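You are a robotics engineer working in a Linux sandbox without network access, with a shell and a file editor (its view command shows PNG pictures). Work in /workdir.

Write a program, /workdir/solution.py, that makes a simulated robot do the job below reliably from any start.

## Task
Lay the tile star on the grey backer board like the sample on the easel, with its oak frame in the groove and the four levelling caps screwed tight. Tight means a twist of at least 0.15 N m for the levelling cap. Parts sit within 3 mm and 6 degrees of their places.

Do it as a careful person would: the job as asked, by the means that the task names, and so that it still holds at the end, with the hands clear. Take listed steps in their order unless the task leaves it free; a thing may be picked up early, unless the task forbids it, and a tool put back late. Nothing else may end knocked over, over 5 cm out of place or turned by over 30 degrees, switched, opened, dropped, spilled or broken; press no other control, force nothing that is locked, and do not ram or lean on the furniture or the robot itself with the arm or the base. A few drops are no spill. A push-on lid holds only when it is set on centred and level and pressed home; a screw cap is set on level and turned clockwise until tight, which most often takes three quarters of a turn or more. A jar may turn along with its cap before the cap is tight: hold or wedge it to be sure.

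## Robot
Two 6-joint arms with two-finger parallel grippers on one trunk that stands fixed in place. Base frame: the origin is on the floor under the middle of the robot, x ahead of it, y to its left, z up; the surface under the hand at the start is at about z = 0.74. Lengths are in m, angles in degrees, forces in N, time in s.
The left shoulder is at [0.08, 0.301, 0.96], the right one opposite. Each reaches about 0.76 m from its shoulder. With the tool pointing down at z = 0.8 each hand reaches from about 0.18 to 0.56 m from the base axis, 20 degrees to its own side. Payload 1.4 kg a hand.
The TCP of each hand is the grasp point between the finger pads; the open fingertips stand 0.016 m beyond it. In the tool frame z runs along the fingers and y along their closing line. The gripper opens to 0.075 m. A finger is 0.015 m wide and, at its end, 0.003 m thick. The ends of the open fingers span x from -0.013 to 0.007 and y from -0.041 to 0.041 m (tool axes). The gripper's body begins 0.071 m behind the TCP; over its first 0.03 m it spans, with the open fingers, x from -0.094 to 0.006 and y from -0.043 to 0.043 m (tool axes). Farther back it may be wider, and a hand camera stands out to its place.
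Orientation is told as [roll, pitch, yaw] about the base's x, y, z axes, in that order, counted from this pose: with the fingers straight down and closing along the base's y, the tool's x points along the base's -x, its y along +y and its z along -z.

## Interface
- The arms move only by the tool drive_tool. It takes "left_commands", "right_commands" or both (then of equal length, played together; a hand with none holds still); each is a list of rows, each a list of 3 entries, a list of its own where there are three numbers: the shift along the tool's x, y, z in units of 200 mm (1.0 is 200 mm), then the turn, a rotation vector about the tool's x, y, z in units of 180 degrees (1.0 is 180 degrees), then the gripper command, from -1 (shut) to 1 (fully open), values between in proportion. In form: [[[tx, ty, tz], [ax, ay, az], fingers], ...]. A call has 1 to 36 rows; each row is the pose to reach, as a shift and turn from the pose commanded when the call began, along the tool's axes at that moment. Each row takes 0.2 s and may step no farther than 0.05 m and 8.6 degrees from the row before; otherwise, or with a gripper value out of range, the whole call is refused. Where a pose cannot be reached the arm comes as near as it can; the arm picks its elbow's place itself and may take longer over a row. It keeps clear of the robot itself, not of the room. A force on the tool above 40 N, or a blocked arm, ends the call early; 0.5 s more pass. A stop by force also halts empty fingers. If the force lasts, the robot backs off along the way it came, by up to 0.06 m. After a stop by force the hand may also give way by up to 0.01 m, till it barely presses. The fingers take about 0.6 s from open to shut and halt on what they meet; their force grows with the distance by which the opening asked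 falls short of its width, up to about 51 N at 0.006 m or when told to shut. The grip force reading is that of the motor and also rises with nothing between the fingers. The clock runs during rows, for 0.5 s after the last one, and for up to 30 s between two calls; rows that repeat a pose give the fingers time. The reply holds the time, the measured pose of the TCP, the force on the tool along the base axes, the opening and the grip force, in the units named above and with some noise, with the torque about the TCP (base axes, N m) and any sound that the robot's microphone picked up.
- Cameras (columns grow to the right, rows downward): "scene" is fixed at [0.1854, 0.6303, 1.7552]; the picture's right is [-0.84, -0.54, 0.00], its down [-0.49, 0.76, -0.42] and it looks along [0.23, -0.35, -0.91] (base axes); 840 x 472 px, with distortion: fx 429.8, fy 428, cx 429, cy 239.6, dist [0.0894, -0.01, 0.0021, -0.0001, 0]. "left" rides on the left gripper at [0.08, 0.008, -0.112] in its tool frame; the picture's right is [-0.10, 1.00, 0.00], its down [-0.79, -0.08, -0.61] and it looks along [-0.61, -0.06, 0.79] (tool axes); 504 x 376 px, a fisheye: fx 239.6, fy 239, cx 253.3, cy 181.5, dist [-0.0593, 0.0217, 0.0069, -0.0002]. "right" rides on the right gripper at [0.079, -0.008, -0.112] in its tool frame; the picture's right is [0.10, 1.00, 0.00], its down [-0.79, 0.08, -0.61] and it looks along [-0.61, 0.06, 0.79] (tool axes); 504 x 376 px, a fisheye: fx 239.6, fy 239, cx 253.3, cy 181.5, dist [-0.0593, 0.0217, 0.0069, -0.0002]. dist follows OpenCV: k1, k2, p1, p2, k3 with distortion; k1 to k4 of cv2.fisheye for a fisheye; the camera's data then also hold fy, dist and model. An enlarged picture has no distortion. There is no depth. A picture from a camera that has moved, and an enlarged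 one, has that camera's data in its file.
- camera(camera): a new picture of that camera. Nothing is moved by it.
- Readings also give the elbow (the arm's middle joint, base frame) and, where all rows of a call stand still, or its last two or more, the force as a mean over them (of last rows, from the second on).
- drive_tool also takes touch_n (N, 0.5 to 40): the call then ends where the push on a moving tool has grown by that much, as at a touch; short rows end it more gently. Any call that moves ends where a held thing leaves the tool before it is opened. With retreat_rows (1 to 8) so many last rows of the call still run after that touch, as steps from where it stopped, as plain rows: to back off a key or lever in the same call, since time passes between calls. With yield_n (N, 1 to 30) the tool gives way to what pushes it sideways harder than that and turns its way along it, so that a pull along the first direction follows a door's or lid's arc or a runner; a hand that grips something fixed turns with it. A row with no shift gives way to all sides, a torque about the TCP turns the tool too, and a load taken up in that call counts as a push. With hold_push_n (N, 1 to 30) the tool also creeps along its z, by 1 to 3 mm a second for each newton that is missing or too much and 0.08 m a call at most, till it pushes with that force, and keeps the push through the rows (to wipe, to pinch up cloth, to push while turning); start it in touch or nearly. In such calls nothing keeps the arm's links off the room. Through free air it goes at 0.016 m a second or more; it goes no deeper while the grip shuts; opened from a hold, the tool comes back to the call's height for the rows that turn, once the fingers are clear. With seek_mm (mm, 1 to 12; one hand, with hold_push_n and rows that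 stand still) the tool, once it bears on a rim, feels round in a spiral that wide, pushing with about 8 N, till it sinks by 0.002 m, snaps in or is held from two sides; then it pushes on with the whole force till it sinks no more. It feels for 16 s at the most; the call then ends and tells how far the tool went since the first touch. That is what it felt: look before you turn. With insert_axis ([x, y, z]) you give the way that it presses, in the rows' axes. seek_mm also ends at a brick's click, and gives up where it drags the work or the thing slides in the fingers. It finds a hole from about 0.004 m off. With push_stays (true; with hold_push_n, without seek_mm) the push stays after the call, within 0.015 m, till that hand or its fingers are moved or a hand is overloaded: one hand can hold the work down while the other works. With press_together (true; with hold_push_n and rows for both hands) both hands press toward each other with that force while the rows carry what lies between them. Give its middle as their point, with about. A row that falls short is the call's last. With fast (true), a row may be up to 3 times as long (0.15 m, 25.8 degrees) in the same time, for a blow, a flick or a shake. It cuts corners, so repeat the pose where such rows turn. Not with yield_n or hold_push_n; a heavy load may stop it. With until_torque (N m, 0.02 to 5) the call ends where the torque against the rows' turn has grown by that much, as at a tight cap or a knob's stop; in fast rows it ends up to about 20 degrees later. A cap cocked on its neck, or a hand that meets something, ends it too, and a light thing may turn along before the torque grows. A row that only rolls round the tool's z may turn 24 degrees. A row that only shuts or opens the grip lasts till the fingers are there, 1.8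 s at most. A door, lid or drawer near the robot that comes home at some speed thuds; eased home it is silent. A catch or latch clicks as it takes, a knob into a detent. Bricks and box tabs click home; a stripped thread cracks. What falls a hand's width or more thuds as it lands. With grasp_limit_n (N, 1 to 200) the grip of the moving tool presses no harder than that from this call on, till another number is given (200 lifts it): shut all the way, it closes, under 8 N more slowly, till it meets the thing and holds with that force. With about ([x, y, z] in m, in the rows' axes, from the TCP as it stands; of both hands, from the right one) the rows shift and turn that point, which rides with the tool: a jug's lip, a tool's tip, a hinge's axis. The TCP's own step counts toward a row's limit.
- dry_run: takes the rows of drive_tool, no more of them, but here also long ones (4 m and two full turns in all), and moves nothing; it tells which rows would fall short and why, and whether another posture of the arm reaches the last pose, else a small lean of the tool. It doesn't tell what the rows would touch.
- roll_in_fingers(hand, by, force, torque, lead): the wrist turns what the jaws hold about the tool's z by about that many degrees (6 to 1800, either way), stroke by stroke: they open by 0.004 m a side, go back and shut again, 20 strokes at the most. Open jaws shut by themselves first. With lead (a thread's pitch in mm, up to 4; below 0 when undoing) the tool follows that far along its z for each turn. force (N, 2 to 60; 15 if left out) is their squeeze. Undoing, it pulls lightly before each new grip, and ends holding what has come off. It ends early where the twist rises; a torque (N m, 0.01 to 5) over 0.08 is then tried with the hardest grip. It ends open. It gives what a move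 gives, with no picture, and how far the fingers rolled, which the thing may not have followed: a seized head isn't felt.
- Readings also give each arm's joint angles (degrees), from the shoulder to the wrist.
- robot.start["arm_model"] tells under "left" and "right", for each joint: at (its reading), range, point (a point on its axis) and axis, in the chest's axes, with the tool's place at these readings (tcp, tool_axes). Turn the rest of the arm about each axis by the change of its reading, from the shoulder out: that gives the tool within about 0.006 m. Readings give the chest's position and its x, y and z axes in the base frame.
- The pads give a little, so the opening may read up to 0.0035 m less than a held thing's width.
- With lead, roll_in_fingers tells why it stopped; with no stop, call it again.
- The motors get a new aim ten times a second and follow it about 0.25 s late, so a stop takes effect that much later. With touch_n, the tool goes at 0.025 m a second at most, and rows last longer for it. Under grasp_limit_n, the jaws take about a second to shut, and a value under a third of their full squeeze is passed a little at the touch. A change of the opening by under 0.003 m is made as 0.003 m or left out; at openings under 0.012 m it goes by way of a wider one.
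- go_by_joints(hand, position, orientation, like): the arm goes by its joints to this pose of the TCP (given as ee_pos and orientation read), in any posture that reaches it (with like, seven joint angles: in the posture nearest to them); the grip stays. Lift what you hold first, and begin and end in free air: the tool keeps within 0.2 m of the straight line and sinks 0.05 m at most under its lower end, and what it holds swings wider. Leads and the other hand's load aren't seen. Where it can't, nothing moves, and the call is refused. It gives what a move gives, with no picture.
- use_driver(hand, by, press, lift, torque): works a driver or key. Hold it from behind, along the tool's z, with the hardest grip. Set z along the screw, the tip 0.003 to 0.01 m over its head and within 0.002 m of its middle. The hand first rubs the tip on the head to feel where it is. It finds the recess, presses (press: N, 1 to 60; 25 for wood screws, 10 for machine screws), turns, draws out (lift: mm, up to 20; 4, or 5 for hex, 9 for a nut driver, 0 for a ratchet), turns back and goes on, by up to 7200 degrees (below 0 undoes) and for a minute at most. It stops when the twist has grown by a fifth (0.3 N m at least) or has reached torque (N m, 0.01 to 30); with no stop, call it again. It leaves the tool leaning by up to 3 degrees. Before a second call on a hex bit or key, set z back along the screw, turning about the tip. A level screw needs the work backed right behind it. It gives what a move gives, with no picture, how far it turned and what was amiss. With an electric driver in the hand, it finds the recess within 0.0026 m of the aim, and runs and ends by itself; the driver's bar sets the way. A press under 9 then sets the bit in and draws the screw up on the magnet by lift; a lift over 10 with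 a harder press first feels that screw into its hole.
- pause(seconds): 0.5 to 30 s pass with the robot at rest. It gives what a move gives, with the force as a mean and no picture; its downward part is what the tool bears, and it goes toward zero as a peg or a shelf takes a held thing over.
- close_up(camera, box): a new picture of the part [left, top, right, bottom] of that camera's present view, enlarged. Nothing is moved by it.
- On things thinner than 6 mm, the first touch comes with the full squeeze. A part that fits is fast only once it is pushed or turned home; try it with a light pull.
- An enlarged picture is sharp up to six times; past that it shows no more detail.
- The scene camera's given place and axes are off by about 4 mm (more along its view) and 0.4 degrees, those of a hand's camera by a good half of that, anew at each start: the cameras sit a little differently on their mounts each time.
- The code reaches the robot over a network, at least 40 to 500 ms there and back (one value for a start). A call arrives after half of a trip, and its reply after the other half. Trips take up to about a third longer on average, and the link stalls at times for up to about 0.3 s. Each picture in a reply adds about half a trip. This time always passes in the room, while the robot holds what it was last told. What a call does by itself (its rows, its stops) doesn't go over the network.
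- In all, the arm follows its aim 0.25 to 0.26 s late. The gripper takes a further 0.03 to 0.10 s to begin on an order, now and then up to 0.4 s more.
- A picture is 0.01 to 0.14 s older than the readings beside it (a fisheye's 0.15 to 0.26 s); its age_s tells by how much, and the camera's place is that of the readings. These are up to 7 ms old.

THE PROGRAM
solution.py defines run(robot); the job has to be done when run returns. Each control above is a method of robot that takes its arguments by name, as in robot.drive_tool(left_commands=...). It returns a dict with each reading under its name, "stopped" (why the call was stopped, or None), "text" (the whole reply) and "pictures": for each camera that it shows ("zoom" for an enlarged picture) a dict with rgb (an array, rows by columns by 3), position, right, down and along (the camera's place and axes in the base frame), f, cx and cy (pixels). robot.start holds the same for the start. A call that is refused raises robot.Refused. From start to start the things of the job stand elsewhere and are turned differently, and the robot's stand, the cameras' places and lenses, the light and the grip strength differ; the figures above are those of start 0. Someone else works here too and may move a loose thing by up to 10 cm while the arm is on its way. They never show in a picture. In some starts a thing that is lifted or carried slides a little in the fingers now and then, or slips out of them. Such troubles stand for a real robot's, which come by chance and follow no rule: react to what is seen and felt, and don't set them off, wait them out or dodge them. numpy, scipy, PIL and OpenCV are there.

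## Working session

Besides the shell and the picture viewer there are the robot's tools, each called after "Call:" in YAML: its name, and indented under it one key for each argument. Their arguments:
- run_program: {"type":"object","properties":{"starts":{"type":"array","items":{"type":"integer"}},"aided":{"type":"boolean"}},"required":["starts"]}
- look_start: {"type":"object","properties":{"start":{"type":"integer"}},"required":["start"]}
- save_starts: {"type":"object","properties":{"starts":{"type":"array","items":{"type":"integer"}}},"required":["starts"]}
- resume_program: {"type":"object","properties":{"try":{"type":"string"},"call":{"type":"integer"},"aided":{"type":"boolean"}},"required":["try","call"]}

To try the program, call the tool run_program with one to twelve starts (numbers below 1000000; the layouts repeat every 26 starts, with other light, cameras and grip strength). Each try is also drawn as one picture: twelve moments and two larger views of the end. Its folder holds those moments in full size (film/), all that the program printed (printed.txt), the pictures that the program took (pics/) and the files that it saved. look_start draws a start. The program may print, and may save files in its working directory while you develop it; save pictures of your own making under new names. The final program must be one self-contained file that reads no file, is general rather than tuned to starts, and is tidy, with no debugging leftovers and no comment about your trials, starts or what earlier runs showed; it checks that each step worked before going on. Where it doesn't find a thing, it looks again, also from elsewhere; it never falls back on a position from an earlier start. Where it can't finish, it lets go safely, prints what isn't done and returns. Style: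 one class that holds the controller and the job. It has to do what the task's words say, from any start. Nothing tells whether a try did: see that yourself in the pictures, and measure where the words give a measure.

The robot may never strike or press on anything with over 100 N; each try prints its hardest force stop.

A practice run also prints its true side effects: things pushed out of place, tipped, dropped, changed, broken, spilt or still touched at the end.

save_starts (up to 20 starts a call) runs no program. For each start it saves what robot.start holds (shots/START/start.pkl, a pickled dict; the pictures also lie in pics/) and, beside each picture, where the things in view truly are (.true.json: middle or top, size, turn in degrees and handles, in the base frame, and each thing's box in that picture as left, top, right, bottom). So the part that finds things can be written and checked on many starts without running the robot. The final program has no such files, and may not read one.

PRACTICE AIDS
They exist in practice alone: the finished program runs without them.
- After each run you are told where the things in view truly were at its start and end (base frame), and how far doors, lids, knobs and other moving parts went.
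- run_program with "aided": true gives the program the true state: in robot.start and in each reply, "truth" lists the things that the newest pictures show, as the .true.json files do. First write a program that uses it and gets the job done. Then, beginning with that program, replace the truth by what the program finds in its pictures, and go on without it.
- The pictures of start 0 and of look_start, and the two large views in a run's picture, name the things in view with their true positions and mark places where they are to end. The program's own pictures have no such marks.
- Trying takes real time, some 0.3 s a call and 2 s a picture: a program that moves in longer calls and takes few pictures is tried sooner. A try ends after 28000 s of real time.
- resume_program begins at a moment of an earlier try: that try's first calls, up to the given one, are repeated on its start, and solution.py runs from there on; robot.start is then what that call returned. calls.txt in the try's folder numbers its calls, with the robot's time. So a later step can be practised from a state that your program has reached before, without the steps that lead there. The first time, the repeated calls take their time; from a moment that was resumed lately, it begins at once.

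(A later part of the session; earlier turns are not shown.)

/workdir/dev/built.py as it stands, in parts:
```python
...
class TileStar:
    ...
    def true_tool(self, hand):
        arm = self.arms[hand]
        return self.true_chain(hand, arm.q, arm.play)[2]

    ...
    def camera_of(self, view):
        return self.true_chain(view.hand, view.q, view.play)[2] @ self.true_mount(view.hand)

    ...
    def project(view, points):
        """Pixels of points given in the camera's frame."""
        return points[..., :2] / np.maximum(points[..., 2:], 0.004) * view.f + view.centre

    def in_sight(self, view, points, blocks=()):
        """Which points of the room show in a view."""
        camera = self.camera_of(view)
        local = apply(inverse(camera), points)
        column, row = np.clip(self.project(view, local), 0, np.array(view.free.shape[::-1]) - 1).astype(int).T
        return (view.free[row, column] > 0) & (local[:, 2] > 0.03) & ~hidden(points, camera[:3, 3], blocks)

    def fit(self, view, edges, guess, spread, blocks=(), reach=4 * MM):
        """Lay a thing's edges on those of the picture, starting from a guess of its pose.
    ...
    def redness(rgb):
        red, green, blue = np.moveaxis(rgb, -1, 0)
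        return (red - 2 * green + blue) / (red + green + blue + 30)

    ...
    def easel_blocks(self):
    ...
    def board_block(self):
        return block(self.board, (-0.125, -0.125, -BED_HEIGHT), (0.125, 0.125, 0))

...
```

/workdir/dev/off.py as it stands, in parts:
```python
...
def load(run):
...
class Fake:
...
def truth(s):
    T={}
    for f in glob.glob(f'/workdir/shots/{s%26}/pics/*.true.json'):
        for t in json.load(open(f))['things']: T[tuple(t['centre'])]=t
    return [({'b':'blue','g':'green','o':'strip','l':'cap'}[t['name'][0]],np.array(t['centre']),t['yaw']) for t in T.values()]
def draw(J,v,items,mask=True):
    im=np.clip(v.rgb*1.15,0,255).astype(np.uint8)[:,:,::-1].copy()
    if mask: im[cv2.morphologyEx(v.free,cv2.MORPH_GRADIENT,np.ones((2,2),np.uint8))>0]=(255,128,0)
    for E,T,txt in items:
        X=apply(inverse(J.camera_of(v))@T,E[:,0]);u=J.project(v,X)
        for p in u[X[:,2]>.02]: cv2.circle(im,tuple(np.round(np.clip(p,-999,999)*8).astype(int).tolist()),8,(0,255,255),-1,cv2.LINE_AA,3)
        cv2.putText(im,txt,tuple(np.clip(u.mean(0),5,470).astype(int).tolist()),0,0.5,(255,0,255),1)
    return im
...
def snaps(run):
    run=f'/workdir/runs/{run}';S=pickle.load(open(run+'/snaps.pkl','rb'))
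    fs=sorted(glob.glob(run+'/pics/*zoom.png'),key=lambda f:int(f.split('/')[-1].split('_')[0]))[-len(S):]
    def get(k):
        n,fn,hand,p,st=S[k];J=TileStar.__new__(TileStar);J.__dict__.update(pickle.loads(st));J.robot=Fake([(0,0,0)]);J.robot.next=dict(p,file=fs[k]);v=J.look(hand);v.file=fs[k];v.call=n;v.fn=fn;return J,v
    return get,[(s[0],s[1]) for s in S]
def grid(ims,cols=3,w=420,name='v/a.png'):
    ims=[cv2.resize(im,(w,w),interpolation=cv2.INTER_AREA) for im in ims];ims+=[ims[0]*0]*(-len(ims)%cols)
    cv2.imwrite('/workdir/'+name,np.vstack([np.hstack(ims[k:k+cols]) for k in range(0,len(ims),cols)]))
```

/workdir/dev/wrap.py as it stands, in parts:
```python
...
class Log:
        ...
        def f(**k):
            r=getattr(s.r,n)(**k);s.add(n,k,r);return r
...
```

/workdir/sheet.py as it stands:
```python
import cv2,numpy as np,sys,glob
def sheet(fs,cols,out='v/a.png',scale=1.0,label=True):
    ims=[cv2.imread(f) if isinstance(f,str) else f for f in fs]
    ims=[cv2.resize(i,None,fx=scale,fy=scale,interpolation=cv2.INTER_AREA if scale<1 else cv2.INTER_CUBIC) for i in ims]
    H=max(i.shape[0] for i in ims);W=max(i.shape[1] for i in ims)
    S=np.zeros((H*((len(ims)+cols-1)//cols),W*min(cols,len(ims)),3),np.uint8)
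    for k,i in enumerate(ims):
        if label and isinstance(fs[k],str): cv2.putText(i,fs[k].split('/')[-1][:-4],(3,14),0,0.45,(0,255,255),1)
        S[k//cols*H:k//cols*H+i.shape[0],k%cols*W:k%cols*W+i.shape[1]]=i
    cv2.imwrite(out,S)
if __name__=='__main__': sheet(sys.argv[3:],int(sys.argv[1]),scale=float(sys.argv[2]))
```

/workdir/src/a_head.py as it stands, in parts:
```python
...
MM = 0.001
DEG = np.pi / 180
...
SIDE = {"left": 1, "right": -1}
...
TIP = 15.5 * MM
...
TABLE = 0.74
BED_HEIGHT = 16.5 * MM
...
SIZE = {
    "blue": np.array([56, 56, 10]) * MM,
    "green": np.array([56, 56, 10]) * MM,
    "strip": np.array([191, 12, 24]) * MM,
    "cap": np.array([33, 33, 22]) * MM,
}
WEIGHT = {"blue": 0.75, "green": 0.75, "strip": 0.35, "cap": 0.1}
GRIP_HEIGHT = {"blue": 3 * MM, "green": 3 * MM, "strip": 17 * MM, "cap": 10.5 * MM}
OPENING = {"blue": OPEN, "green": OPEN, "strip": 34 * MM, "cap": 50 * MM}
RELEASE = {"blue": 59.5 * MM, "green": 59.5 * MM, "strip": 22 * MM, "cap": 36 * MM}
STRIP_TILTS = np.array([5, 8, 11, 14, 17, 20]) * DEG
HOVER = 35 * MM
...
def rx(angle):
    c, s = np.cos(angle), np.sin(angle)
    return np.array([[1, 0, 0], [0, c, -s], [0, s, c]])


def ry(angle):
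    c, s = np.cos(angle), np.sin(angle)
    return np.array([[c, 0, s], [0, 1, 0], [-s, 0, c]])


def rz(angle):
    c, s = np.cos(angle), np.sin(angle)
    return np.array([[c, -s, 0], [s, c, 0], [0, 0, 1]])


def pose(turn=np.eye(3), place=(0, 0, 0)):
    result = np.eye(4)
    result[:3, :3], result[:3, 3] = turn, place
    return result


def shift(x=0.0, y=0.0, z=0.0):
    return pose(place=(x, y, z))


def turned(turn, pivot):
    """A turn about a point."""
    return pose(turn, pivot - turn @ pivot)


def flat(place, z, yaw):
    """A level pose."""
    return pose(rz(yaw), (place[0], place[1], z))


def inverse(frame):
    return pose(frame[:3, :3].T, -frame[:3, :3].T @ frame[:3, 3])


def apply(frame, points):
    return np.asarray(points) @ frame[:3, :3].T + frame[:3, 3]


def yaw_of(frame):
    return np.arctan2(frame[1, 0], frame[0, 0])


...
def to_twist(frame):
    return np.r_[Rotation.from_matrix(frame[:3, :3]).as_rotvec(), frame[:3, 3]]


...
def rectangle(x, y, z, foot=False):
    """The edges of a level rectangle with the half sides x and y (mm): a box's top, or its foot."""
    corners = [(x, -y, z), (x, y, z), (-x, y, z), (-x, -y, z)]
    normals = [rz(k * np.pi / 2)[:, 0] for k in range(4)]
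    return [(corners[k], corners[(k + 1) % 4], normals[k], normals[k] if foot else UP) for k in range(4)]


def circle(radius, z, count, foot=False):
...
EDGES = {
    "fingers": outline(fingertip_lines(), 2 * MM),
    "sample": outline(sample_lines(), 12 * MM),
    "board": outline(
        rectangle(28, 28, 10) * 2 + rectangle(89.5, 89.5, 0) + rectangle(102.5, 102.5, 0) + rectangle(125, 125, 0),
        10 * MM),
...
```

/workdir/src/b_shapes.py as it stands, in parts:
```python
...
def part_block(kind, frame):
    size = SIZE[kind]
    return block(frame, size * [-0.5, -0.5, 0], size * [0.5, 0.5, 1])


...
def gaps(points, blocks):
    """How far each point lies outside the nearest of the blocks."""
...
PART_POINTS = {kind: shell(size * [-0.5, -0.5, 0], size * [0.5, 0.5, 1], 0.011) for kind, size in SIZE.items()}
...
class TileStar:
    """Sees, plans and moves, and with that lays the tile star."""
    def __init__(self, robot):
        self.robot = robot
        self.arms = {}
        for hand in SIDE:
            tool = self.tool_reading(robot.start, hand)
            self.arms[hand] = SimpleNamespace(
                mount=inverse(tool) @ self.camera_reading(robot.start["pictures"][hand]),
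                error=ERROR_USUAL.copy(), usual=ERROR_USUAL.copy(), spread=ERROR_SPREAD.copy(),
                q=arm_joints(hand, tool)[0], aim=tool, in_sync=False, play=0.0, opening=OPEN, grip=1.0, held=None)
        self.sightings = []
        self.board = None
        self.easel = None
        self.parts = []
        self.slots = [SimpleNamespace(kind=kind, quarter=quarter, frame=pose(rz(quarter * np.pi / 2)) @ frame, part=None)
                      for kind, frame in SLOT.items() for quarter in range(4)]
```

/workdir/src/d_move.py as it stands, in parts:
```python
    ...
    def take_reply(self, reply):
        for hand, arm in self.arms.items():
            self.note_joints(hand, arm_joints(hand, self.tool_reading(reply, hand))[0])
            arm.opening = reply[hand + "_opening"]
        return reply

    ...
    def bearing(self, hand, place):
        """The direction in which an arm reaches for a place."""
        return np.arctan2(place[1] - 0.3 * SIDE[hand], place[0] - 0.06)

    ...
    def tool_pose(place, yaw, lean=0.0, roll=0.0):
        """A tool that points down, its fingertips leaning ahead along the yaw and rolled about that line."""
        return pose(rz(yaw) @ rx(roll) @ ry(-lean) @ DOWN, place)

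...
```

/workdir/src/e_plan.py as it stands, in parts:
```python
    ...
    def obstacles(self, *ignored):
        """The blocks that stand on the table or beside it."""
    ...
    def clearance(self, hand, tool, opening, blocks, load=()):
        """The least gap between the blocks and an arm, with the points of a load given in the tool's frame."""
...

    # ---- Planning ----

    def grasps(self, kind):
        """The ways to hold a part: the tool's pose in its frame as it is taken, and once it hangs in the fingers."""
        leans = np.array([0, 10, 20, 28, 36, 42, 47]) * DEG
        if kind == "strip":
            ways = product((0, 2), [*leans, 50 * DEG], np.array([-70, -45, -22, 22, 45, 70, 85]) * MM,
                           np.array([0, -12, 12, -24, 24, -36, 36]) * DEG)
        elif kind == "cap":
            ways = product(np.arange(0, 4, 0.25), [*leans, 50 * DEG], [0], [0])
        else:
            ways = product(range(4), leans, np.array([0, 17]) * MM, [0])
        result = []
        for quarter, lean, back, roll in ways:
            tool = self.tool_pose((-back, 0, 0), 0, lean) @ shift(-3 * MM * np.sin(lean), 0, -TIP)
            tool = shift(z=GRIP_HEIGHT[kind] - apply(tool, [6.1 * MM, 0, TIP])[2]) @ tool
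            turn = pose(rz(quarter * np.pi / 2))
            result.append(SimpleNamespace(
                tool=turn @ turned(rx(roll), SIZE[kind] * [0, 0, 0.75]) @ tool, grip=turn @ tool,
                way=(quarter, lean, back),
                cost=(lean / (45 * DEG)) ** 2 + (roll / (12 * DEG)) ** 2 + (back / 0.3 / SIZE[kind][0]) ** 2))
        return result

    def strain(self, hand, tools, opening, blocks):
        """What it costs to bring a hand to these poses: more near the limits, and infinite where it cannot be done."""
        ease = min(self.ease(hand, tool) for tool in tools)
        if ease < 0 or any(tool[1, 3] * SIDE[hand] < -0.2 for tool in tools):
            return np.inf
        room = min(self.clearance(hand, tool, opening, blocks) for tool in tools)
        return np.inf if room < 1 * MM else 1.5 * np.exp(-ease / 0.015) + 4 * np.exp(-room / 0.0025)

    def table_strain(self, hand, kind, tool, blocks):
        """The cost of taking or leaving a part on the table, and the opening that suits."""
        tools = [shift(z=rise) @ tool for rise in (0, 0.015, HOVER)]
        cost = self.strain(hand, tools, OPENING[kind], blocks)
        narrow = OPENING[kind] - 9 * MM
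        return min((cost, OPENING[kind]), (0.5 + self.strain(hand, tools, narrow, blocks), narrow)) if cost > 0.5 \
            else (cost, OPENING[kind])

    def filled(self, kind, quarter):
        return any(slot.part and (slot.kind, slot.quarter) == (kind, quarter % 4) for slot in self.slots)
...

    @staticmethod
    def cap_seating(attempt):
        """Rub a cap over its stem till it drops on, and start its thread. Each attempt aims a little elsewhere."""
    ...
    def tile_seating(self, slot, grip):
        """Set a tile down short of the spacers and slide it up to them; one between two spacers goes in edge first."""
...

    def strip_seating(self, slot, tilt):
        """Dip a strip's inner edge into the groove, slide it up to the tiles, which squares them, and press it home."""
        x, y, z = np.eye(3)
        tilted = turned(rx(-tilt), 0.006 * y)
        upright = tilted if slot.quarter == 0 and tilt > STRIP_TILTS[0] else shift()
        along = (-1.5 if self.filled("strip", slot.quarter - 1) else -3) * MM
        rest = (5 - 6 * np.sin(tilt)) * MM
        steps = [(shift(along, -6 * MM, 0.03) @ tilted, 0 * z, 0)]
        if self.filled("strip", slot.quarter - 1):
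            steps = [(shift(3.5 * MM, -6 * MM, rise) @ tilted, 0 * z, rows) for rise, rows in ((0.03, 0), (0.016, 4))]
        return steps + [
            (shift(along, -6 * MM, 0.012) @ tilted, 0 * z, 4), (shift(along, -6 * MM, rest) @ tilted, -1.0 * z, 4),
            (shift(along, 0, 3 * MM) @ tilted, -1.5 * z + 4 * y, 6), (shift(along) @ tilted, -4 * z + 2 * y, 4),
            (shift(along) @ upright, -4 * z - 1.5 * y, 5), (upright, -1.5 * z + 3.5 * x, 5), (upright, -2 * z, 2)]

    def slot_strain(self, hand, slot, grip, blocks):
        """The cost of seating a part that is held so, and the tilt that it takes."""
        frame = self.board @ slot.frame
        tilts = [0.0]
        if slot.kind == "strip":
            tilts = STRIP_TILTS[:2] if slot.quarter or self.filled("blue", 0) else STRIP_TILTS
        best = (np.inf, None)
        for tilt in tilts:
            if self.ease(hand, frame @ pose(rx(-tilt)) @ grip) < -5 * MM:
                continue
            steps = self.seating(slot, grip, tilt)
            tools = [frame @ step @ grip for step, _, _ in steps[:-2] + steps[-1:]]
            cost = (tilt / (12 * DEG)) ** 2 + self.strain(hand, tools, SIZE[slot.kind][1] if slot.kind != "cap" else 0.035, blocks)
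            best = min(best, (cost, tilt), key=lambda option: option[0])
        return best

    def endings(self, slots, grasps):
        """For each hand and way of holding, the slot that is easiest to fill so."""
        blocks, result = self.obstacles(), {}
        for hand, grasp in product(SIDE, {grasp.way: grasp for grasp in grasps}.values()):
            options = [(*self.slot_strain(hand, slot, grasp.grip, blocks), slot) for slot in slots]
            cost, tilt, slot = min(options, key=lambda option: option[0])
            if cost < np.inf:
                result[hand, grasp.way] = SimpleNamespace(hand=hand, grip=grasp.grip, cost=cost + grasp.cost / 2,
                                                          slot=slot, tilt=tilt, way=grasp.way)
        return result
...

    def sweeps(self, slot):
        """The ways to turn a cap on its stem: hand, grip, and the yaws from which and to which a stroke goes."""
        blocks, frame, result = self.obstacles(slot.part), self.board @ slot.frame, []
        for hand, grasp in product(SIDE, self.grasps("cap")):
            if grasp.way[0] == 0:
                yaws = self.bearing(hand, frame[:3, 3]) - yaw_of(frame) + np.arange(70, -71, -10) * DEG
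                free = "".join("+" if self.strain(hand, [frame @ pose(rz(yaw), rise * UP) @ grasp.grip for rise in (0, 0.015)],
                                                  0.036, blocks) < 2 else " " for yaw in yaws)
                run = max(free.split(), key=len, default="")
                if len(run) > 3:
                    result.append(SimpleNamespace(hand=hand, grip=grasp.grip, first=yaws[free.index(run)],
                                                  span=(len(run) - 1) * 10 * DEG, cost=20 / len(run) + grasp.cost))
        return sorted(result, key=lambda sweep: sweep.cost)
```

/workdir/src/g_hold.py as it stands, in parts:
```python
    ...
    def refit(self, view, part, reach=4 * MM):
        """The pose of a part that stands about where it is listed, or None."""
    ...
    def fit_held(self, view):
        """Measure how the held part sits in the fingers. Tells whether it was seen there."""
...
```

Call:
resume_program:
  try: "014_start12"
  call: 166

```text
start 12: the program crashed; ended at 436 s after 29 calls; force stops 0; side effects: star strip1 is still touched; picture: runs/019_start12/film.png
truly, at the start (base frame, m): blue and white tile middle [0.291, 0.056, 0.745], turned -86.0 degrees; green and white tile middle [0.311, -0.224, 0.745], turned -71.0 degrees; oak frame strip middle [0.592, 0.126, 0.752], turned 129.0 degrees; blue and white tile middle [0.332, 0.424, 0.745], turned -14.0 degrees; green and white tile middle [0.648, -0.356, 0.745], turned -51.0 degrees; oak frame strip middle [0.513, -0.273, 0.752], turned 120.0 degrees; blue and white tile middle [0.298, -0.056, 0.745], turned -24.0 degrees; green and white tile middle [0.638, -0.224, 0.745], turned 93.0 degrees; oak frame strip middle [0.365,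 0.151, 0.752], turned 166.0 degrees; blue and white tile middle [0.459, 0.238, 0.745], turned 83.0 degrees; green and white tile middle [0.401, -0.238, 0.745], turned -38.0 degrees; oak frame strip middle [0.489, -0.437, 0.752], turned -30.0 degrees; levelling cap middle [0.356, 0.224, 0.751], turned -63.0 degrees; levelling cap middle [0.362, -0.562, 0.751], turned 163.0 degrees; levelling cap middle [0.664, 0.356, 0.751], turned -34.0 degrees; levelling cap middle [0.309, -0.331, 0.751], turned 146.0 degrees
truly, at the end (base frame, m): blue and white tile middle [0.526, -0.04, 0.761], turned -90.0 degrees; green and white tile middle [0.405, -0.106, 0.761], turned -180.0 degrees; oak frame strip middle [0.565, -0.037, 0.792], turned 90.0 degrees; blue and white tile middle [0.465, 0.026, 0.761], turned 0.0 degrees; green and white tile middle [0.525, -0.105, 0.761], turned -90.0 degrees; oak frame strip middle [0.513, -0.273, 0.752], turned 120.0 degrees; blue and white tile middle [0.464, -0.106, 0.761], turned 179.0 degrees; green and white tile middle [0.638, -0.224, 0.745], turned 93.0 degrees; oak frame strip middle [0.365, 0.151, 0.752], turned 166.0 degrees; blue and white tile middle [0.4, -0.04, 0.761], turned 90.0 degrees; green and white tile middle [0.399, 0.02, 0.761], turned 90.0 degrees; oak frame strip middle [0.489, -0.437, 0.752], turned -30.0 degrees; levelling cap middle [0.356, 0.224, 0.751], turned -63.0 degrees; levelling cap middle [0.362, -0.562, 0.751], turned 163.0 degrees; levelling cap middle [0.664, 0.356, 0.751], turned -34.0 degrees; levelling cap middle [0.309, -0.331, 0.751], turned 146.0 degrees
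166 0 left [ 2. 36. 45.] 8.0 6.4 16.9
174 held [ 0.9 -0.6  5.7  0.7  1.5  0.6] 0.71
176 board [-0.6  0.4 -1.   0.3 -0.1 -0. ] 0.85
178 miss [-4.5 -2.4  5.2 -0.2  1.1  0.8]
180 board [-0.7 -0.2 -0.5  0.3  0.  -0. ] 0.85
182 miss [-3.3 -1.7  4.   0.   0.7  0.6]
184 board [-0.4  0.4 -0.8  0.3 -0.1 -0. ] 0.86
186 miss [-5.1 -2.3  5.6  0.2  1.3  0.8]
188 board [-0.5  0.1 -0.7  0.3 -0.  -0. ] 0.84
190 miss [-3.8 -0.8  4.3 -0.1  0.9  0.3]
192 board [-0.2  0.7 -0.6  0.4 -0.1  0. ] 0.86
194 miss [-4.3 -2.1  3.3 -0.2  0.9  0.5]
Traceback (most recent call last):
  File "solution.py", line 1292, in run
    try: main(rb)
         ~~~~^^^^
  File "solution.py", line 1304, in main
    J.seat(b.hand,slot,e.tilt);rb.keep(J)
    ~~~~~~^^^^^^^^^^^^^^^^^^^^
  File "solution.py", line 1221, in seat
    raise Setback("the part does not go home")
<run_path>.Setback: the part does not go home
```

```bash
cd /workdir && cat > t22.py <<'EOF'
from dev.off import *
run=sys.argv[1];get,idx=snaps(run);print(idx)
ims=[]
for k in map(int,sys.argv[2:]):
    J,v=get(k);a=J.arms[v.hand];items=[]
    if a.held:
        p0=a.held.pose.copy();ok=J.fit_held(v);print(k,ok,J.last.score,(to_twist(inverse(p0)@a.held.pose)/([DEG]*3+[MM]*3)).round(1));items=[(EDGES[a.held.part.kind],J.last.pose,'')]
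    else:
        p=min(J.parts,key=lambda p:np.linalg.norm((p.pose-J.true_tool(v.hand))[:3,3]));s=J.refit(v,p);print(k,J.last.score,(to_twist(inverse(p.pose)@J.last.pose)/([DEG]*3+[MM]*3)).round(1));items=[(EDGES[p.kind],J.last.pose,'')]
    ims.append(draw(J,v,items,False))
grid(ims,3,560)
EOF
python3 t22.py 019_start12 0 1 2
```

```text
[(169, 'look_at'), (174, 'look_at'), (176, 'look_at'), (180, 'look_at'), (184, 'look_at'), (188, 'look_at'), (192, 'look_at')]
0 0.8107287620685486 [ 0.2  0.   0.2  1.8  0.8 -1.8]
1 True 0.7088043402945766 [ 0.7  1.5  0.6  1.6 -0.6  4.2]
2 True 0.8386976986075572 [ 0.7 -0.6 -0.5  1.6  0.6  0.5]
```

View /workdir/v/a.png

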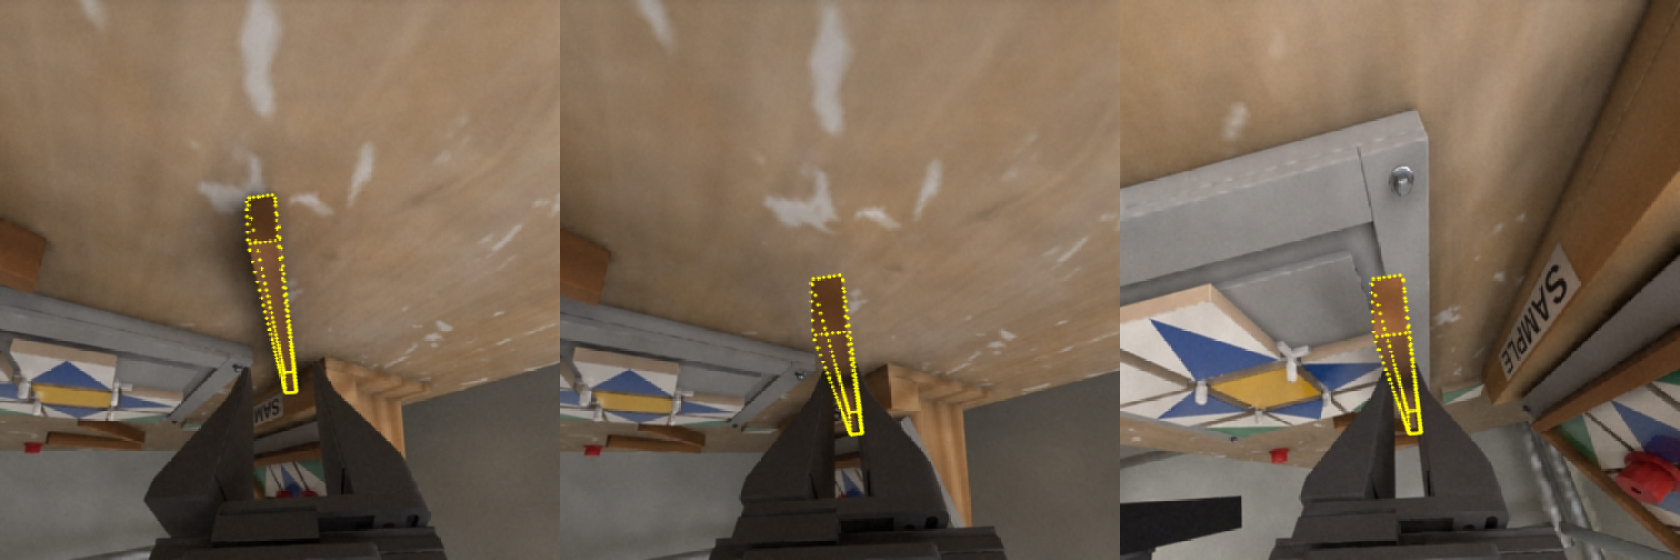

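```bash
cd /workdir && cat > t23.py <<'EOF'
from dev.off import *
get,idx=snaps('019_start12');L=load('019_start12')
for k in range(1,7):
    J,v=get(k);a=J.arms['left'];J.fit_held(v);g=[g for g in J.grasps('strip') if np.allclose(g.way,(0 if k==1 else 2,36*DEG,.045))][0].grip
    g2=pose(rz(np.pi))@g
    print(k,[ (to_twist(x@a.held.pose)/([DEG]*3+[MM]*3)).round(1) for x in (g,g2) if abs(to_twist(x@a.held.pose)[2])<1],a.opening)
r=[r for n,_,r in L if 'left_ee_pos' in r][-1];J.take_reply(r)
T=J.true_tool('left')@a.held.pose;print(apply(T,[0,0,.012])-J.board[:3,3]+[.465,-.04,.7565],J.board[:3,3])
J,v=get(0);p=min(J.parts,key=lambda p:np.linalg.norm((p.pose-J.true_tool(v.hand))[:3,3]));s=J.refit(v,p);print(p.pose[:3,3]-J.board[:3,3]+[.465,-.04,.7565],s[:3,3]-J.board[:3,3]+[.465,-.04,.7565])
for n,a_,r in L[3:14]:
    if 'left_ee_pos' in r:
        J.take_reply(r);print(n,(to_twist(inverse(s@[x for x in J.grasps('strip') if np.allclose(x.way,(0,36*DEG,.045))][0].grip)@J.true_tool('left'))/([DEG]*3+[MM]*3)).round(1),((inverse(s)@J.true_tool('left'))[:3,3]/MM).round(1),r['left_opening'])
EOF
python3 t23.py
```

```text
1 [array([ 0.7,  1.5,  0.6,  0.9, -0.6,  5.7])] 0.011
2 [array([ 1.4,  0.9,  0.1,  2.5, -0. ,  6.1])] 0.011
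3 [array([1.4, 1. , 0. , 2.6, 0.1, 6.1])] 0.011
4 [array([ 1.1,  1.4,  0.3,  3.1, -0.3,  7.1])] 0.011
5 [array([ 1.9,  0.6, -0.3,  2. ,  0.8,  4.4])] 0.011
6 [array([ 1.6,  0.3, -0.1,  2.5,  0.4,  4.5])] 0.011
[ 0.5644 -0.0365  0.7943] [ 0.4624 -0.0423  0.757 ]
[0.5949 0.1225 0.7395] [0.5931 0.1234 0.7377]
drive_tool [-105.7   -0.1 -145.7 -107.5   -0.8   31.5] [52.8 -0.8 70.8] 0.0336
drive_tool [105.5   0.1 145.8 -93.1   0.5  52.4] [53.4  0.5 45.5] 0.0336
drive_tool [105.7   0.2 145.7 -85.7   1.2  62.5] [53.4  1.2 33. ] 0.0336
drive_tool [106.   -0.  145.5 -85.    1.2  63.5] [53.4  1.2 31.7] 0.011
drive_tool [ 105.4    0.4  145.9 -105.1    1.    36.3] [53.7  1.  65.5] 0.011
```

```bash
cd /workdir && cat > t24.py <<'EOF'
from dev.off import *
get,idx=snaps('019_start12')
ims=[]
for k in (1,2,5):
    J,v=get(k);a=J.arms['left']
    if k==1: p0=a.held.pose.copy()
    P=p0 if k==1 else p0@pose(rz(np.pi))
    T=J.true_tool('left')@P
    for sp in (np.r_[np.array([1.5,4,1.5])*DEG,np.array([3,1.5,3])*MM],np.r_[np.array([.5,.3,.5])*DEG,np.array([2,1,.7])*MM]):
        g=T
        for reach in (4*MM,1.5*MM): f=J.fit(v,EDGES['strip'],g,sp,reach=reach);g=f.pose
        print(k,round(f.score,2),round(f.share,2),(to_twist(inverse(T)@g)/([DEG]*3+[MM]*3)).round(1))
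    im=np.clip(v.rgb*1.3,0,255).astype(np.uint8)[:,:,::-1]
    u=J.project(v,apply(inverse(J.camera_of(v))@T,EDGES['strip'][:,0]));c=u.mean(0).astype(int);s=5
    x0,y0=c[0]-50,c[1]-100;cr=cv2.resize(im[y0:y0+180,x0:x0+100],None,fx=s,fy=s,interpolation=cv2.INTER_CUBIC)
    for p,sh in zip(u,J.in_sight(v,apply(T,EDGES['strip'][:,0]))): cv2.circle(cr,tuple(((p-[x0,y0]+.5)*s).astype(int).tolist()),2,(0,255,255) if sh else (255,0,0),-1)
    ims.append(cr)
cv2.imwrite('v/a.png',np.hstack(ims));print(v.rgb.shape,v.f)
EOF
python3 t24.py
```

```text
1 0.71 0.44 [ 0.7  1.5  0.6  1.6 -0.6  4.2]
1 0.68 0.46 [ 0.4 -0.1  0.1  0.8  0.3  0.8]
2 0.83 0.46 [-1.4 -0.2 -0.1 -2.7 -0.4  3.1]
2 0.83 0.46 [-0.6  0.4 -0.3 -2.1 -0.5  1.5]
5 0.83 0.46 [-1.9  0.2 -0.5 -2.2 -1.1  1.1]
5 0.8 0.46 [-0.7  0.2 -0.5 -2.  -0.8  0.9]
(504, 504, 3) 239.8
```

View /workdir/v/a.png

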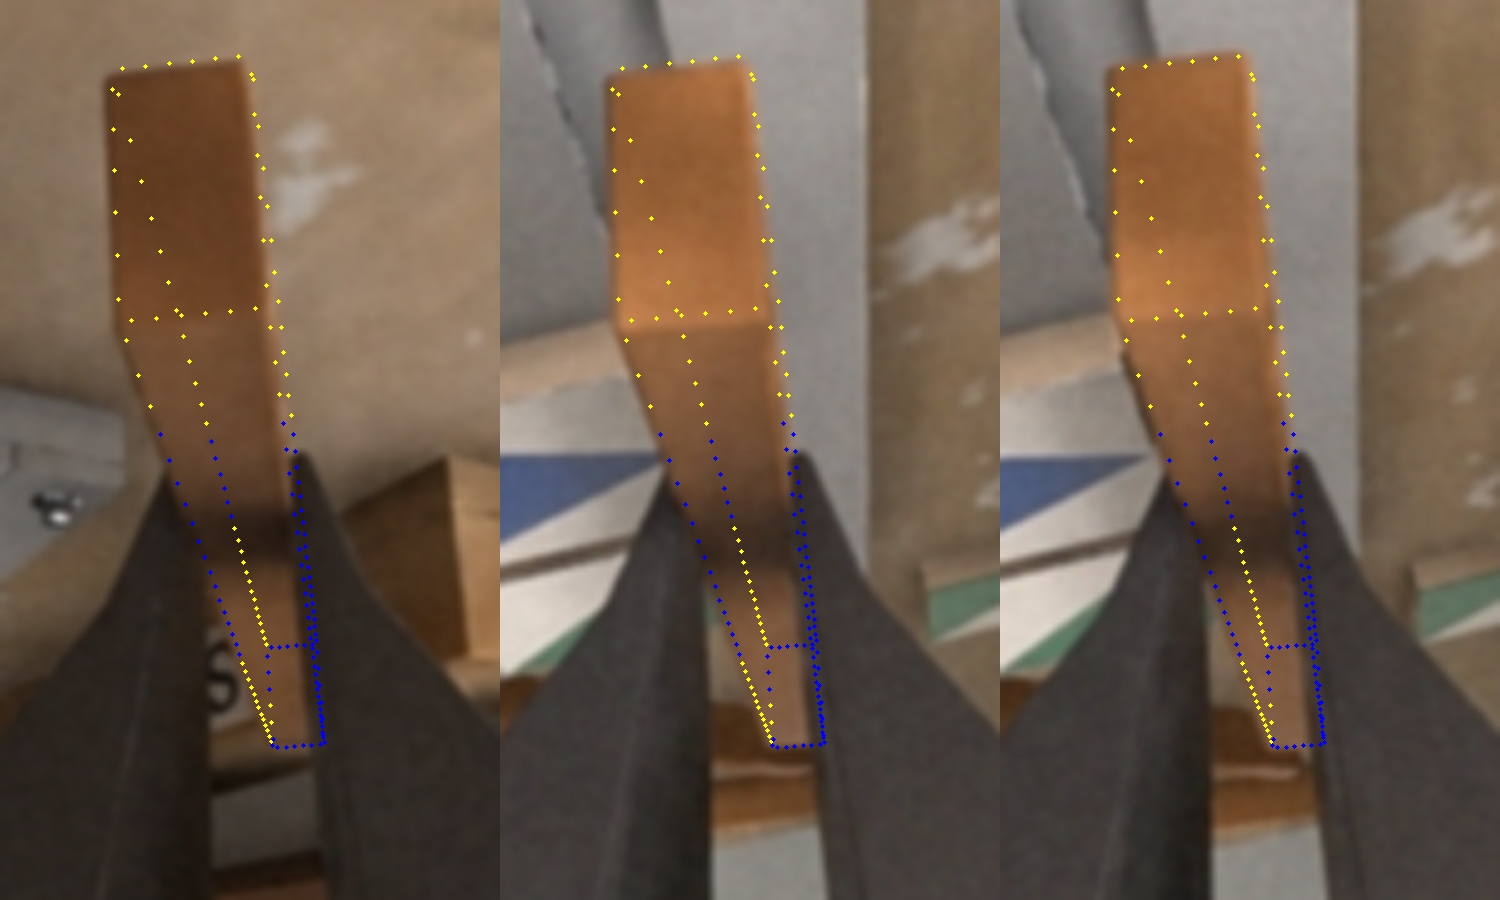

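```bash
cd /workdir
cat > t25.py <<'EOF'
from dev.off import *
out={}
for s in range(26):
    st=pickle.load(open(f'shots/{s}/start.pkl','rb'));p=st['pictures']['scene'];rgb=p['rgb'].astype(np.float32)
    R=np.array([p['right'],p['down'],p['along']]);K=np.array([[p['f'],0,p['cx']],[0,p.get('fy',p['f']),p['cy']],[0,0,1]])
    def px(X): return cv2.projectPoints((np.array(X)-p['position'])@R.T,np.zeros(3),np.zeros(3),K,np.array(p['dist'],float))[0][:,0]
    red=cv2.GaussianBlur((TileStar.redness(rgb)>.22).astype(np.float32),(0,0),2.5);sc={}
    for x,y in product((.415,.465,.515,.565,.615),(-.14,-.09,-.04,.01,.06,.11)):
        F=pose(ry(-60*DEG),(x+.282,y,.7565+.141));u=px(apply(F,[(a*.0305,b*.0305,.02) for a in(1,-1) for b in(1,-1)])).astype(np.float32)
        sc[x,y]=float(cv2.remap(red,u[None],None,cv2.INTER_LINEAR).sum())
    b=sorted(sc,key=lambda k:-sc[k]);T=truth(s);out[s]=(b[0],T);print(s,b[0],round(sc[b[0]],2),round(sc[b[1]],2),len(T),end=' | ')
pickle.dump(out,open('v/layouts.pkl','wb'))
EOF
python3 t25.py
```

```text
0 (0.465, 0.06) 3.81 1.78 16 | 1 (0.615, -0.04) 1.69 1.56 16 | 2 (0.465, -0.09) 3.22 1.67 16 | 3 (0.465, -0.04) 2.27 1.72 16 | 4 (0.565, -0.09) 3.37 1.91 16 | 5 (0.565, -0.04) 3.31 1.64 16 | 6 (0.565, 0.01) 2.83 1.5 16 | 7 (0.515, -0.04) 3.07 1.75 16 | 8 (0.415, -0.04) 1.2 0.85 16 | 9 (0.515, 0.01) 3.93 2.57 16 | 10 (0.515, -0.04) 3.94 1.83 16 | 11 (0.565, -0.04) 3.95 1.97 16 | 12 (0.465, -0.04) 3.27 1.4 16 | 13 (0.515, 0.01) 3.91 1.82 16 | 14 (0.515, -0.09) 3.79 1.83 16 | 15 (0.465, -0.09) 3.79 1.7 16 | 16 (0.515, 0.01) 3.97 1.89 16 | 17 (0.565, 0.01) 3.49 1.63 16 | 18 (0.465, -0.04) 2.9 1.91 16 | 19 (0.415, 0.06) 3.64 1.8 16 | 20 (0.465, 0.01) 2.6 1.67 16 | 21 (0.465, -0.09) 3.42 1.61 16 | 22 (0.465, 0.01) 3.52 1.51 16 | 23 (0.465, -0.09) 2.94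 1.61 16 | 24 (0.515, 0.01) 3.9 1.89 16 | 25 (0.465, -0.04) 2.47 1.06 16 | 
```

```bash
cd /workdir && python3 - <<'EOF'
p='src/e_plan.py';s=open(p).read()
a=s.index("    # ---- Planning ----")
s=s[:a]+'''    # ---- Planning ----

    def grasps(self, kind):
        """The ways to hold a part, cheapest first: the tool's pose in its frame as it is taken, and once it hangs."""
        leans = np.array([0, 10, 20, 28, 36, 42, 47, 50]) * DEG
        if kind == "strip":
            ways = product(leans, np.array([-70, -45, -22, 0, 22, 45, 70, 85]) * MM,
                           np.array([0, -12, 12, -24, 24, -36, 36]) * DEG, (0, 2))
        elif kind == "cap":
            ways = product(leans, [0], [0], np.arange(0, 4, 0.25))
        else:
            ways = product(leans, np.array([0, 17]) * MM, [0], range(4))
        result = []
        for lean, back, roll, quarter in ways:
            tool = self.tool_pose((-back, 0, 0), 0, lean) @ shift(-3 * MM * np.sin(lean), 0, -TIP)
            tool = shift(z=GRIP_HEIGHT[kind] - apply(tool, [6.1 * MM, 0, TIP])[2]) @ tool
            turn = pose(rz(quarter * np.pi / 2))
            result.append(SimpleNamespace(
                tool=turn @ turned(rx(roll), SIZE[kind] * [0, 0, 0.75]) @ tool, grip=turn @ tool,
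                way=(lean, back, quarter % (4 / SYMMETRY[kind])), plain=not (quarter or roll),
                cost=(lean / (45 * DEG)) ** 2 + (roll / (12 * DEG)) ** 2 + (back / 0.3 / SIZE[kind][0]) ** 2))
        return sorted(result, key=lambda grasp: grasp.cost)

    def strain(self, hand, tools, opening, blocks, slack=0.0):
        """What it costs to bring a hand to these poses: more near the limits, and infinite where it cannot be done."""
        ease = room = 1.0
        for tool in tools:
            ease = min(ease, self.ease(hand, tool))
            if ease < -slack or tool[1, 3] * SIDE[hand] < -0.2:
                return np.inf
        for tool in tools:
            room = min(room, self.clearance(hand, tool, opening, blocks))
            if room < 1 * MM - slack:
                return np.inf
        return 1.5 * np.exp(-ease / 0.015) + 4 * np.exp(-room / 0.0025)

    def table_strain(self, hand, kind, tool, blocks):
        """The cost of taking or leaving a part on the table, and the opening that suits."""
        tools = [shift(z=rise) @ tool for rise in (0, 0.015, HOVER)]
        cost = self.strain(hand, tools, OPENING[kind], blocks)
        narrow = OPENING[kind] - 9 * MM
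        if cost <= 0.5 or self.ease(hand, tool) < 0:
            return cost, OPENING[kind]
        return min((cost, OPENING[kind]), (0.5 + self.strain(hand, tools, narrow, blocks), narrow))

    def filled(self, kind, quarter):
        return any(slot.part and (slot.kind, slot.quarter) == (kind, quarter % 4) for slot in self.slots)

    def seating(self, slot, grip, tilt, attempt=0):
        """The steps that bring a held part home: its pose and the force on it in the slot's frame, and the rows."""
        if slot.kind == "strip":
            return self.strip_seating(slot, tilt)
        return self.cap_seating(attempt) if slot.kind == "cap" else self.tile_seating(slot, grip)

'''+s[s.index("    @staticmethod\n    def cap_seating"):s.index("    def strip_seating")]+'''    def strip_seating(self, slot, tilt):
        """Dip a strip's inner edge into the groove, slide it up to the tiles, which squares them, and press it home.

        Where its tail meets another strip, the tail goes in first. Out of reach it is left tilted, and rights itself.
        """
        x, y, z = np.eye(3)
        tilted = turned(rx(-tilt), 0.006 * y)
        upright = tilted if tilt > STRIP_TILTS[0] else shift()
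        boxed = self.filled("strip", slot.quarter - 1)
        entry = shift(3.5 * MM) @ turned(ry(-1.5 * DEG), -0.095 * x) @ tilted if boxed else shift(-2 * MM) @ tilted
        rest = 5 - 6 * np.sin(tilt)
        steps = [(shift(0, out * MM, rise * MM) @ entry, force, rows) for out, rise, force, rows in (
            (-6, 30, 0 * z, 0), (-6, 12, 0 * z, 4), (-6, rest, -1.0 * z, 4), (0, 3, -1.5 * z + 4 * y, 6),
            (0, 0, -3.5 * z + 2 * y, 4))]
        if boxed:
            steps += [(shift(-4 * MM) @ entry, -2 * z + y - 3.5 * x, 5), (tilted, -4 * z + y - 2 * x, 4)]
        else:
            steps += [(upright, -1.5 * z + 3 * x, 5)]
        return steps + [(upright, -4 * z - 1.5 * y, 4), (upright, -1.5 * z, 3)]

    def ending(self, hand, grip, slots, blocks, slack=0.0):
        """The easiest way to bring a part that is held so into one of the slots, or None."""
        options = []
        for slot in slots:
            frame, count = self.board @ slot.frame, SYMMETRY[slot.kind]
            tilts = [0.0]
            if slot.kind == "strip":
                tilts = STRIP_TILTS[:2] if self.filled("blue", slot.quarter) else STRIP_TILTS
            for turn, tilt in product(np.arange(count) * 2 * np.pi / count, tilts):
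                alike = pose(rz(turn)) @ grip
                if self.ease(hand, frame @ pose(rx(-tilt)) @ alike) > -5 * MM - slack:
                    steps = self.seating(slot, alike, tilt)[::-1]
                    tools = [frame @ step @ alike for step, _, _ in steps[:-1:len(steps) // 5 + 1] + steps[-1:]]
                    cost = (tilt / (12 * DEG)) ** 2 + self.strain(hand, tools, RELEASE[slot.kind], blocks, slack)
                    cost += slot.kind == "strip" and self.filled("strip", slot.quarter - 1)
                    options.append(SimpleNamespace(hand=hand, grip=alike, cost=cost, slot=slot, tilt=tilt))
        return min((option for option in options if option.cost < np.inf), key=lambda option: option.cost, default=None)

    def direct_way(self, parts, slots):
        """The cheapest way to pick one of the parts up so that it can be seated without letting go, or None."""
        blocks, around = self.obstacles(), [self.obstacles(part) for part in parts]
        best, least, endings = None, np.inf, {}
        for grasp, hand in product(self.grasps(parts[0].kind), SIDE):
            if grasp.cost >= least:
                break
            for part, others in zip(parts, around):
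                if endings.get((hand, grasp.way), True) is None:
                    break
                cost, opening = self.table_strain(hand, part.kind, part.pose @ grasp.tool, others)
                if cost + grasp.cost < least:
                    if (hand, grasp.way) not in endings:
                        endings[hand, grasp.way] = self.ending(hand, grasp.grip, slots, blocks)
                    ending = endings[hand, grasp.way]
                    if ending and cost + grasp.cost + ending.cost < least:
                        least = cost + grasp.cost + ending.cost
                        best = SimpleNamespace(hand=hand, part=part, grasp=grasp, opening=opening, cost=least,
                                               ending=ending)
        return best

    def beginnings(self, part, count=6):
        """The easiest ways to pick a part up."""
        blocks, result = self.obstacles(part), []
        for grasp, hand in product(self.grasps(part.kind), SIDE):
            if len(result) == count and grasp.cost > result[-1].cost:
                break
            cost, opening = self.table_strain(hand, part.kind, part.pose @ grasp.tool, blocks)
            if cost < np.inf:
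                result.append(SimpleNamespace(hand=hand, part=part, grasp=grasp, opening=opening, cost=cost + grasp.cost))
                result = sorted(result, key=lambda start: start.cost)[:count]
        return result
'''+s[s.index("\n    def sweeps"):].replace("if grasp.way[0] == 0:","if grasp.plain:")
open(p,'w').write(s)
p='src/a_head.py';s=open(p).read()
s=s.replace("WEIGHT =","SYMMETRY = {\"blue\": 1, \"green\": 1, \"strip\": 2, \"cap\": 16}\nWEIGHT =")
open(p,'w').write(s)
p='src/b_shapes.py';s=open(p).read()
s=s.replace("frame=pose(rz(quarter * np.pi / 2)) @ frame, part=None)","frame=pose(rz(quarter * np.pi / 2)) @ frame,\n                                      part=None, turned=0.0, tight=False)")
open(p,'w').write(s)
EOF
cat >> dev/off.py <<'EOF'
def layout(s):
    J=TileStar(Fake([(0,0,pickle.load(open(f'/workdir/shots/{s}/start.pkl','rb')))]));(x,y),T=pickle.load(open('/workdir/v/layouts.pkl','rb'))[s]
    x,y={1:(.565,.01),8:(.465,-.04)}.get(s,(x,y));J.board=flat((x,y),TABLE+BED_HEIGHT,0);J.easel=pose(ry(-60*DEG),(x+.282,y,.7565+.141))
    for a in J.arms.values(): a.error[:]=0
    J.parts=[SimpleNamespace(kind=k,number=i,quality=9,placed=False,pose=flat(c,TABLE,yaw*DEG+{'blue':np.pi/2}.get(k,0))) for i,(k,c,yaw) in enumerate(T)]
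    return J
EOF
cat > t26.py <<'EOF'
from dev.off import *
from multiprocessing import Pool
def f(s):
    J=layout(s);out=[];t0=time.time()
    for p in J.parts:
        if not J.beginnings(p,1):
            keep=J.parts;J.parts=[p];alone=bool(J.beginnings(p,1));J.parts=keep
            h=max(SIDE,key=lambda h:SIDE[h]*p.pose[1,3]);r=np.hypot(p.pose[0,3]-.06,p.pose[1,3]-.3*SIDE[h])
            out.append(f"{p.kind} {'BLOCKED' if alone else ''} ({p.pose[0,3]:.2f},{p.pose[1,3]:.2f}) r{r:.3f} a{(yaw_of(p.pose)-J.bearing(h,p.pose[:3,3]))/DEG%(180 if p.kind=='strip' else 90):.0f} gap{gaps(apply(p.pose,PART_POINTS[p.kind]),[J.board_block()]+J.easel_blocks()).min()*1e3:.0f}")
    return f"{s} {J.board[:2,3]} {time.time()-t0:.0f}s "+'; '.join(out)
with Pool(2) as P: print('\n'.join(P.map(f,range(26))))
EOF
OMP_NUM_THREADS=1 python3 t26.py
```

```text
0 [0.465 0.06 ] 1s 
1 [0.565 0.01 ] 1s blue  (0.67,-0.01) r0.678 a62 gap-6
2 [ 0.465 -0.09 ] 1s blue  (0.75,0.12) r0.714 a63 gap28
3 [ 0.465 -0.04 ] 1s 
4 [ 0.565 -0.09 ] 1s green BLOCKED (0.76,-0.35) r0.700 a71 gap88; cap  (0.78,0.20) r0.726 a81 gap137
5 [ 0.565 -0.04 ] 1s strip  (0.80,0.21) r0.742 a96 gap16
6 [0.565 0.01 ] 1s 
7 [ 0.515 -0.04 ] 1s blue  (0.67,-0.07) r0.650 a71 gap1
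8 [ 0.465 -0.04 ] 1s 
9 [0.515 0.01 ] 1s 
10 [ 0.515 -0.04 ] 1s 
11 [ 0.565 -0.04 ] 1s 
12 [ 0.465 -0.04 ] 1s 
13 [0.515 0.01 ] 1s cap  (0.76,0.18) r0.708 a73 gap13
14 [ 0.515 -0.09 ] 1s blue BLOCKED (0.75,0.17) r0.700 a18 gap90
15 [ 0.465 -0.09 ] 1s 
16 [0.515 0.01 ] 1s 
17 [0.565 0.01 ] 1s 
18 [ 0.465 -0.04 ] 1s 
19 [0.415 0.06 ] 3s strip  (0.60,0.02) r0.610 a116 gap1
20 [0.465 0.01 ] 1s 
21 [ 0.465 -0.09 ] 1s blue  (0.73,0.14) r0.692 a48 gap47
22 [0.465 0.01 ] 1s strip  (0.76,-0.22) r0.707 a105 gap-0
23 [ 0.465 -0.09 ] 1s 
24 [0.515 0.01 ] 1s 
25 [ 0.465 -0.04 ] 1s 
```

```bash
cd /workdir && cat >> dev/off.py <<'EOF'
def topview(J,title='',sc=420,extra=()):
    im=np.full((int(.75*sc),int(1.3*sc),3),235,np.uint8);px=lambda P:np.c_[(.65-P[:,1])*sc,(.92-P[:,0])*sc].astype(np.int32)
    def box(b,col): F,h=b;cv2.fillConvexPoly(im,cv2.convexHull(px(apply(F,np.array(list(product((-1,1),repeat=3)))*h))),col)
    for b in J.easel_blocks()[::-1]: box(b,(150,190,210) if b[0][2,3]<.8 else (200,215,225))
    box(J.board_block(),(160,160,160))
    for p in J.parts:
        box(part_block(p.kind,p.pose),{'blue':(200,60,0),'green':(0,150,0),'strip':(0,80,140),'cap':(0,0,220)}[p.kind])
    for P in extra: cv2.polylines(im,[px(np.array(P))],False,(255,0,255),1)
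    for y in(.3,-.3): cv2.circle(im,tuple(px(np.array([[.06,y]]))[0].tolist()),int(.69*sc),(0,0,0))
    cv2.putText(im,title,(5,20),0,.6,(0,0,0));cv2.rectangle(im,(0,0),im.shape[1::-1],(0,0,0));return im
EOF
cat > t27.py <<'EOF'
from dev.off import *
ims=[topview(layout(s),str(s)) for s in (1,2,4,5,7,13,14,19,22)]
cv2.imwrite('v/a.png',np.vstack([np.hstack(ims[k:k+3]) for k in (0,3,6)]))
EOF
python3 t27.py
```

```text
(no output)
```

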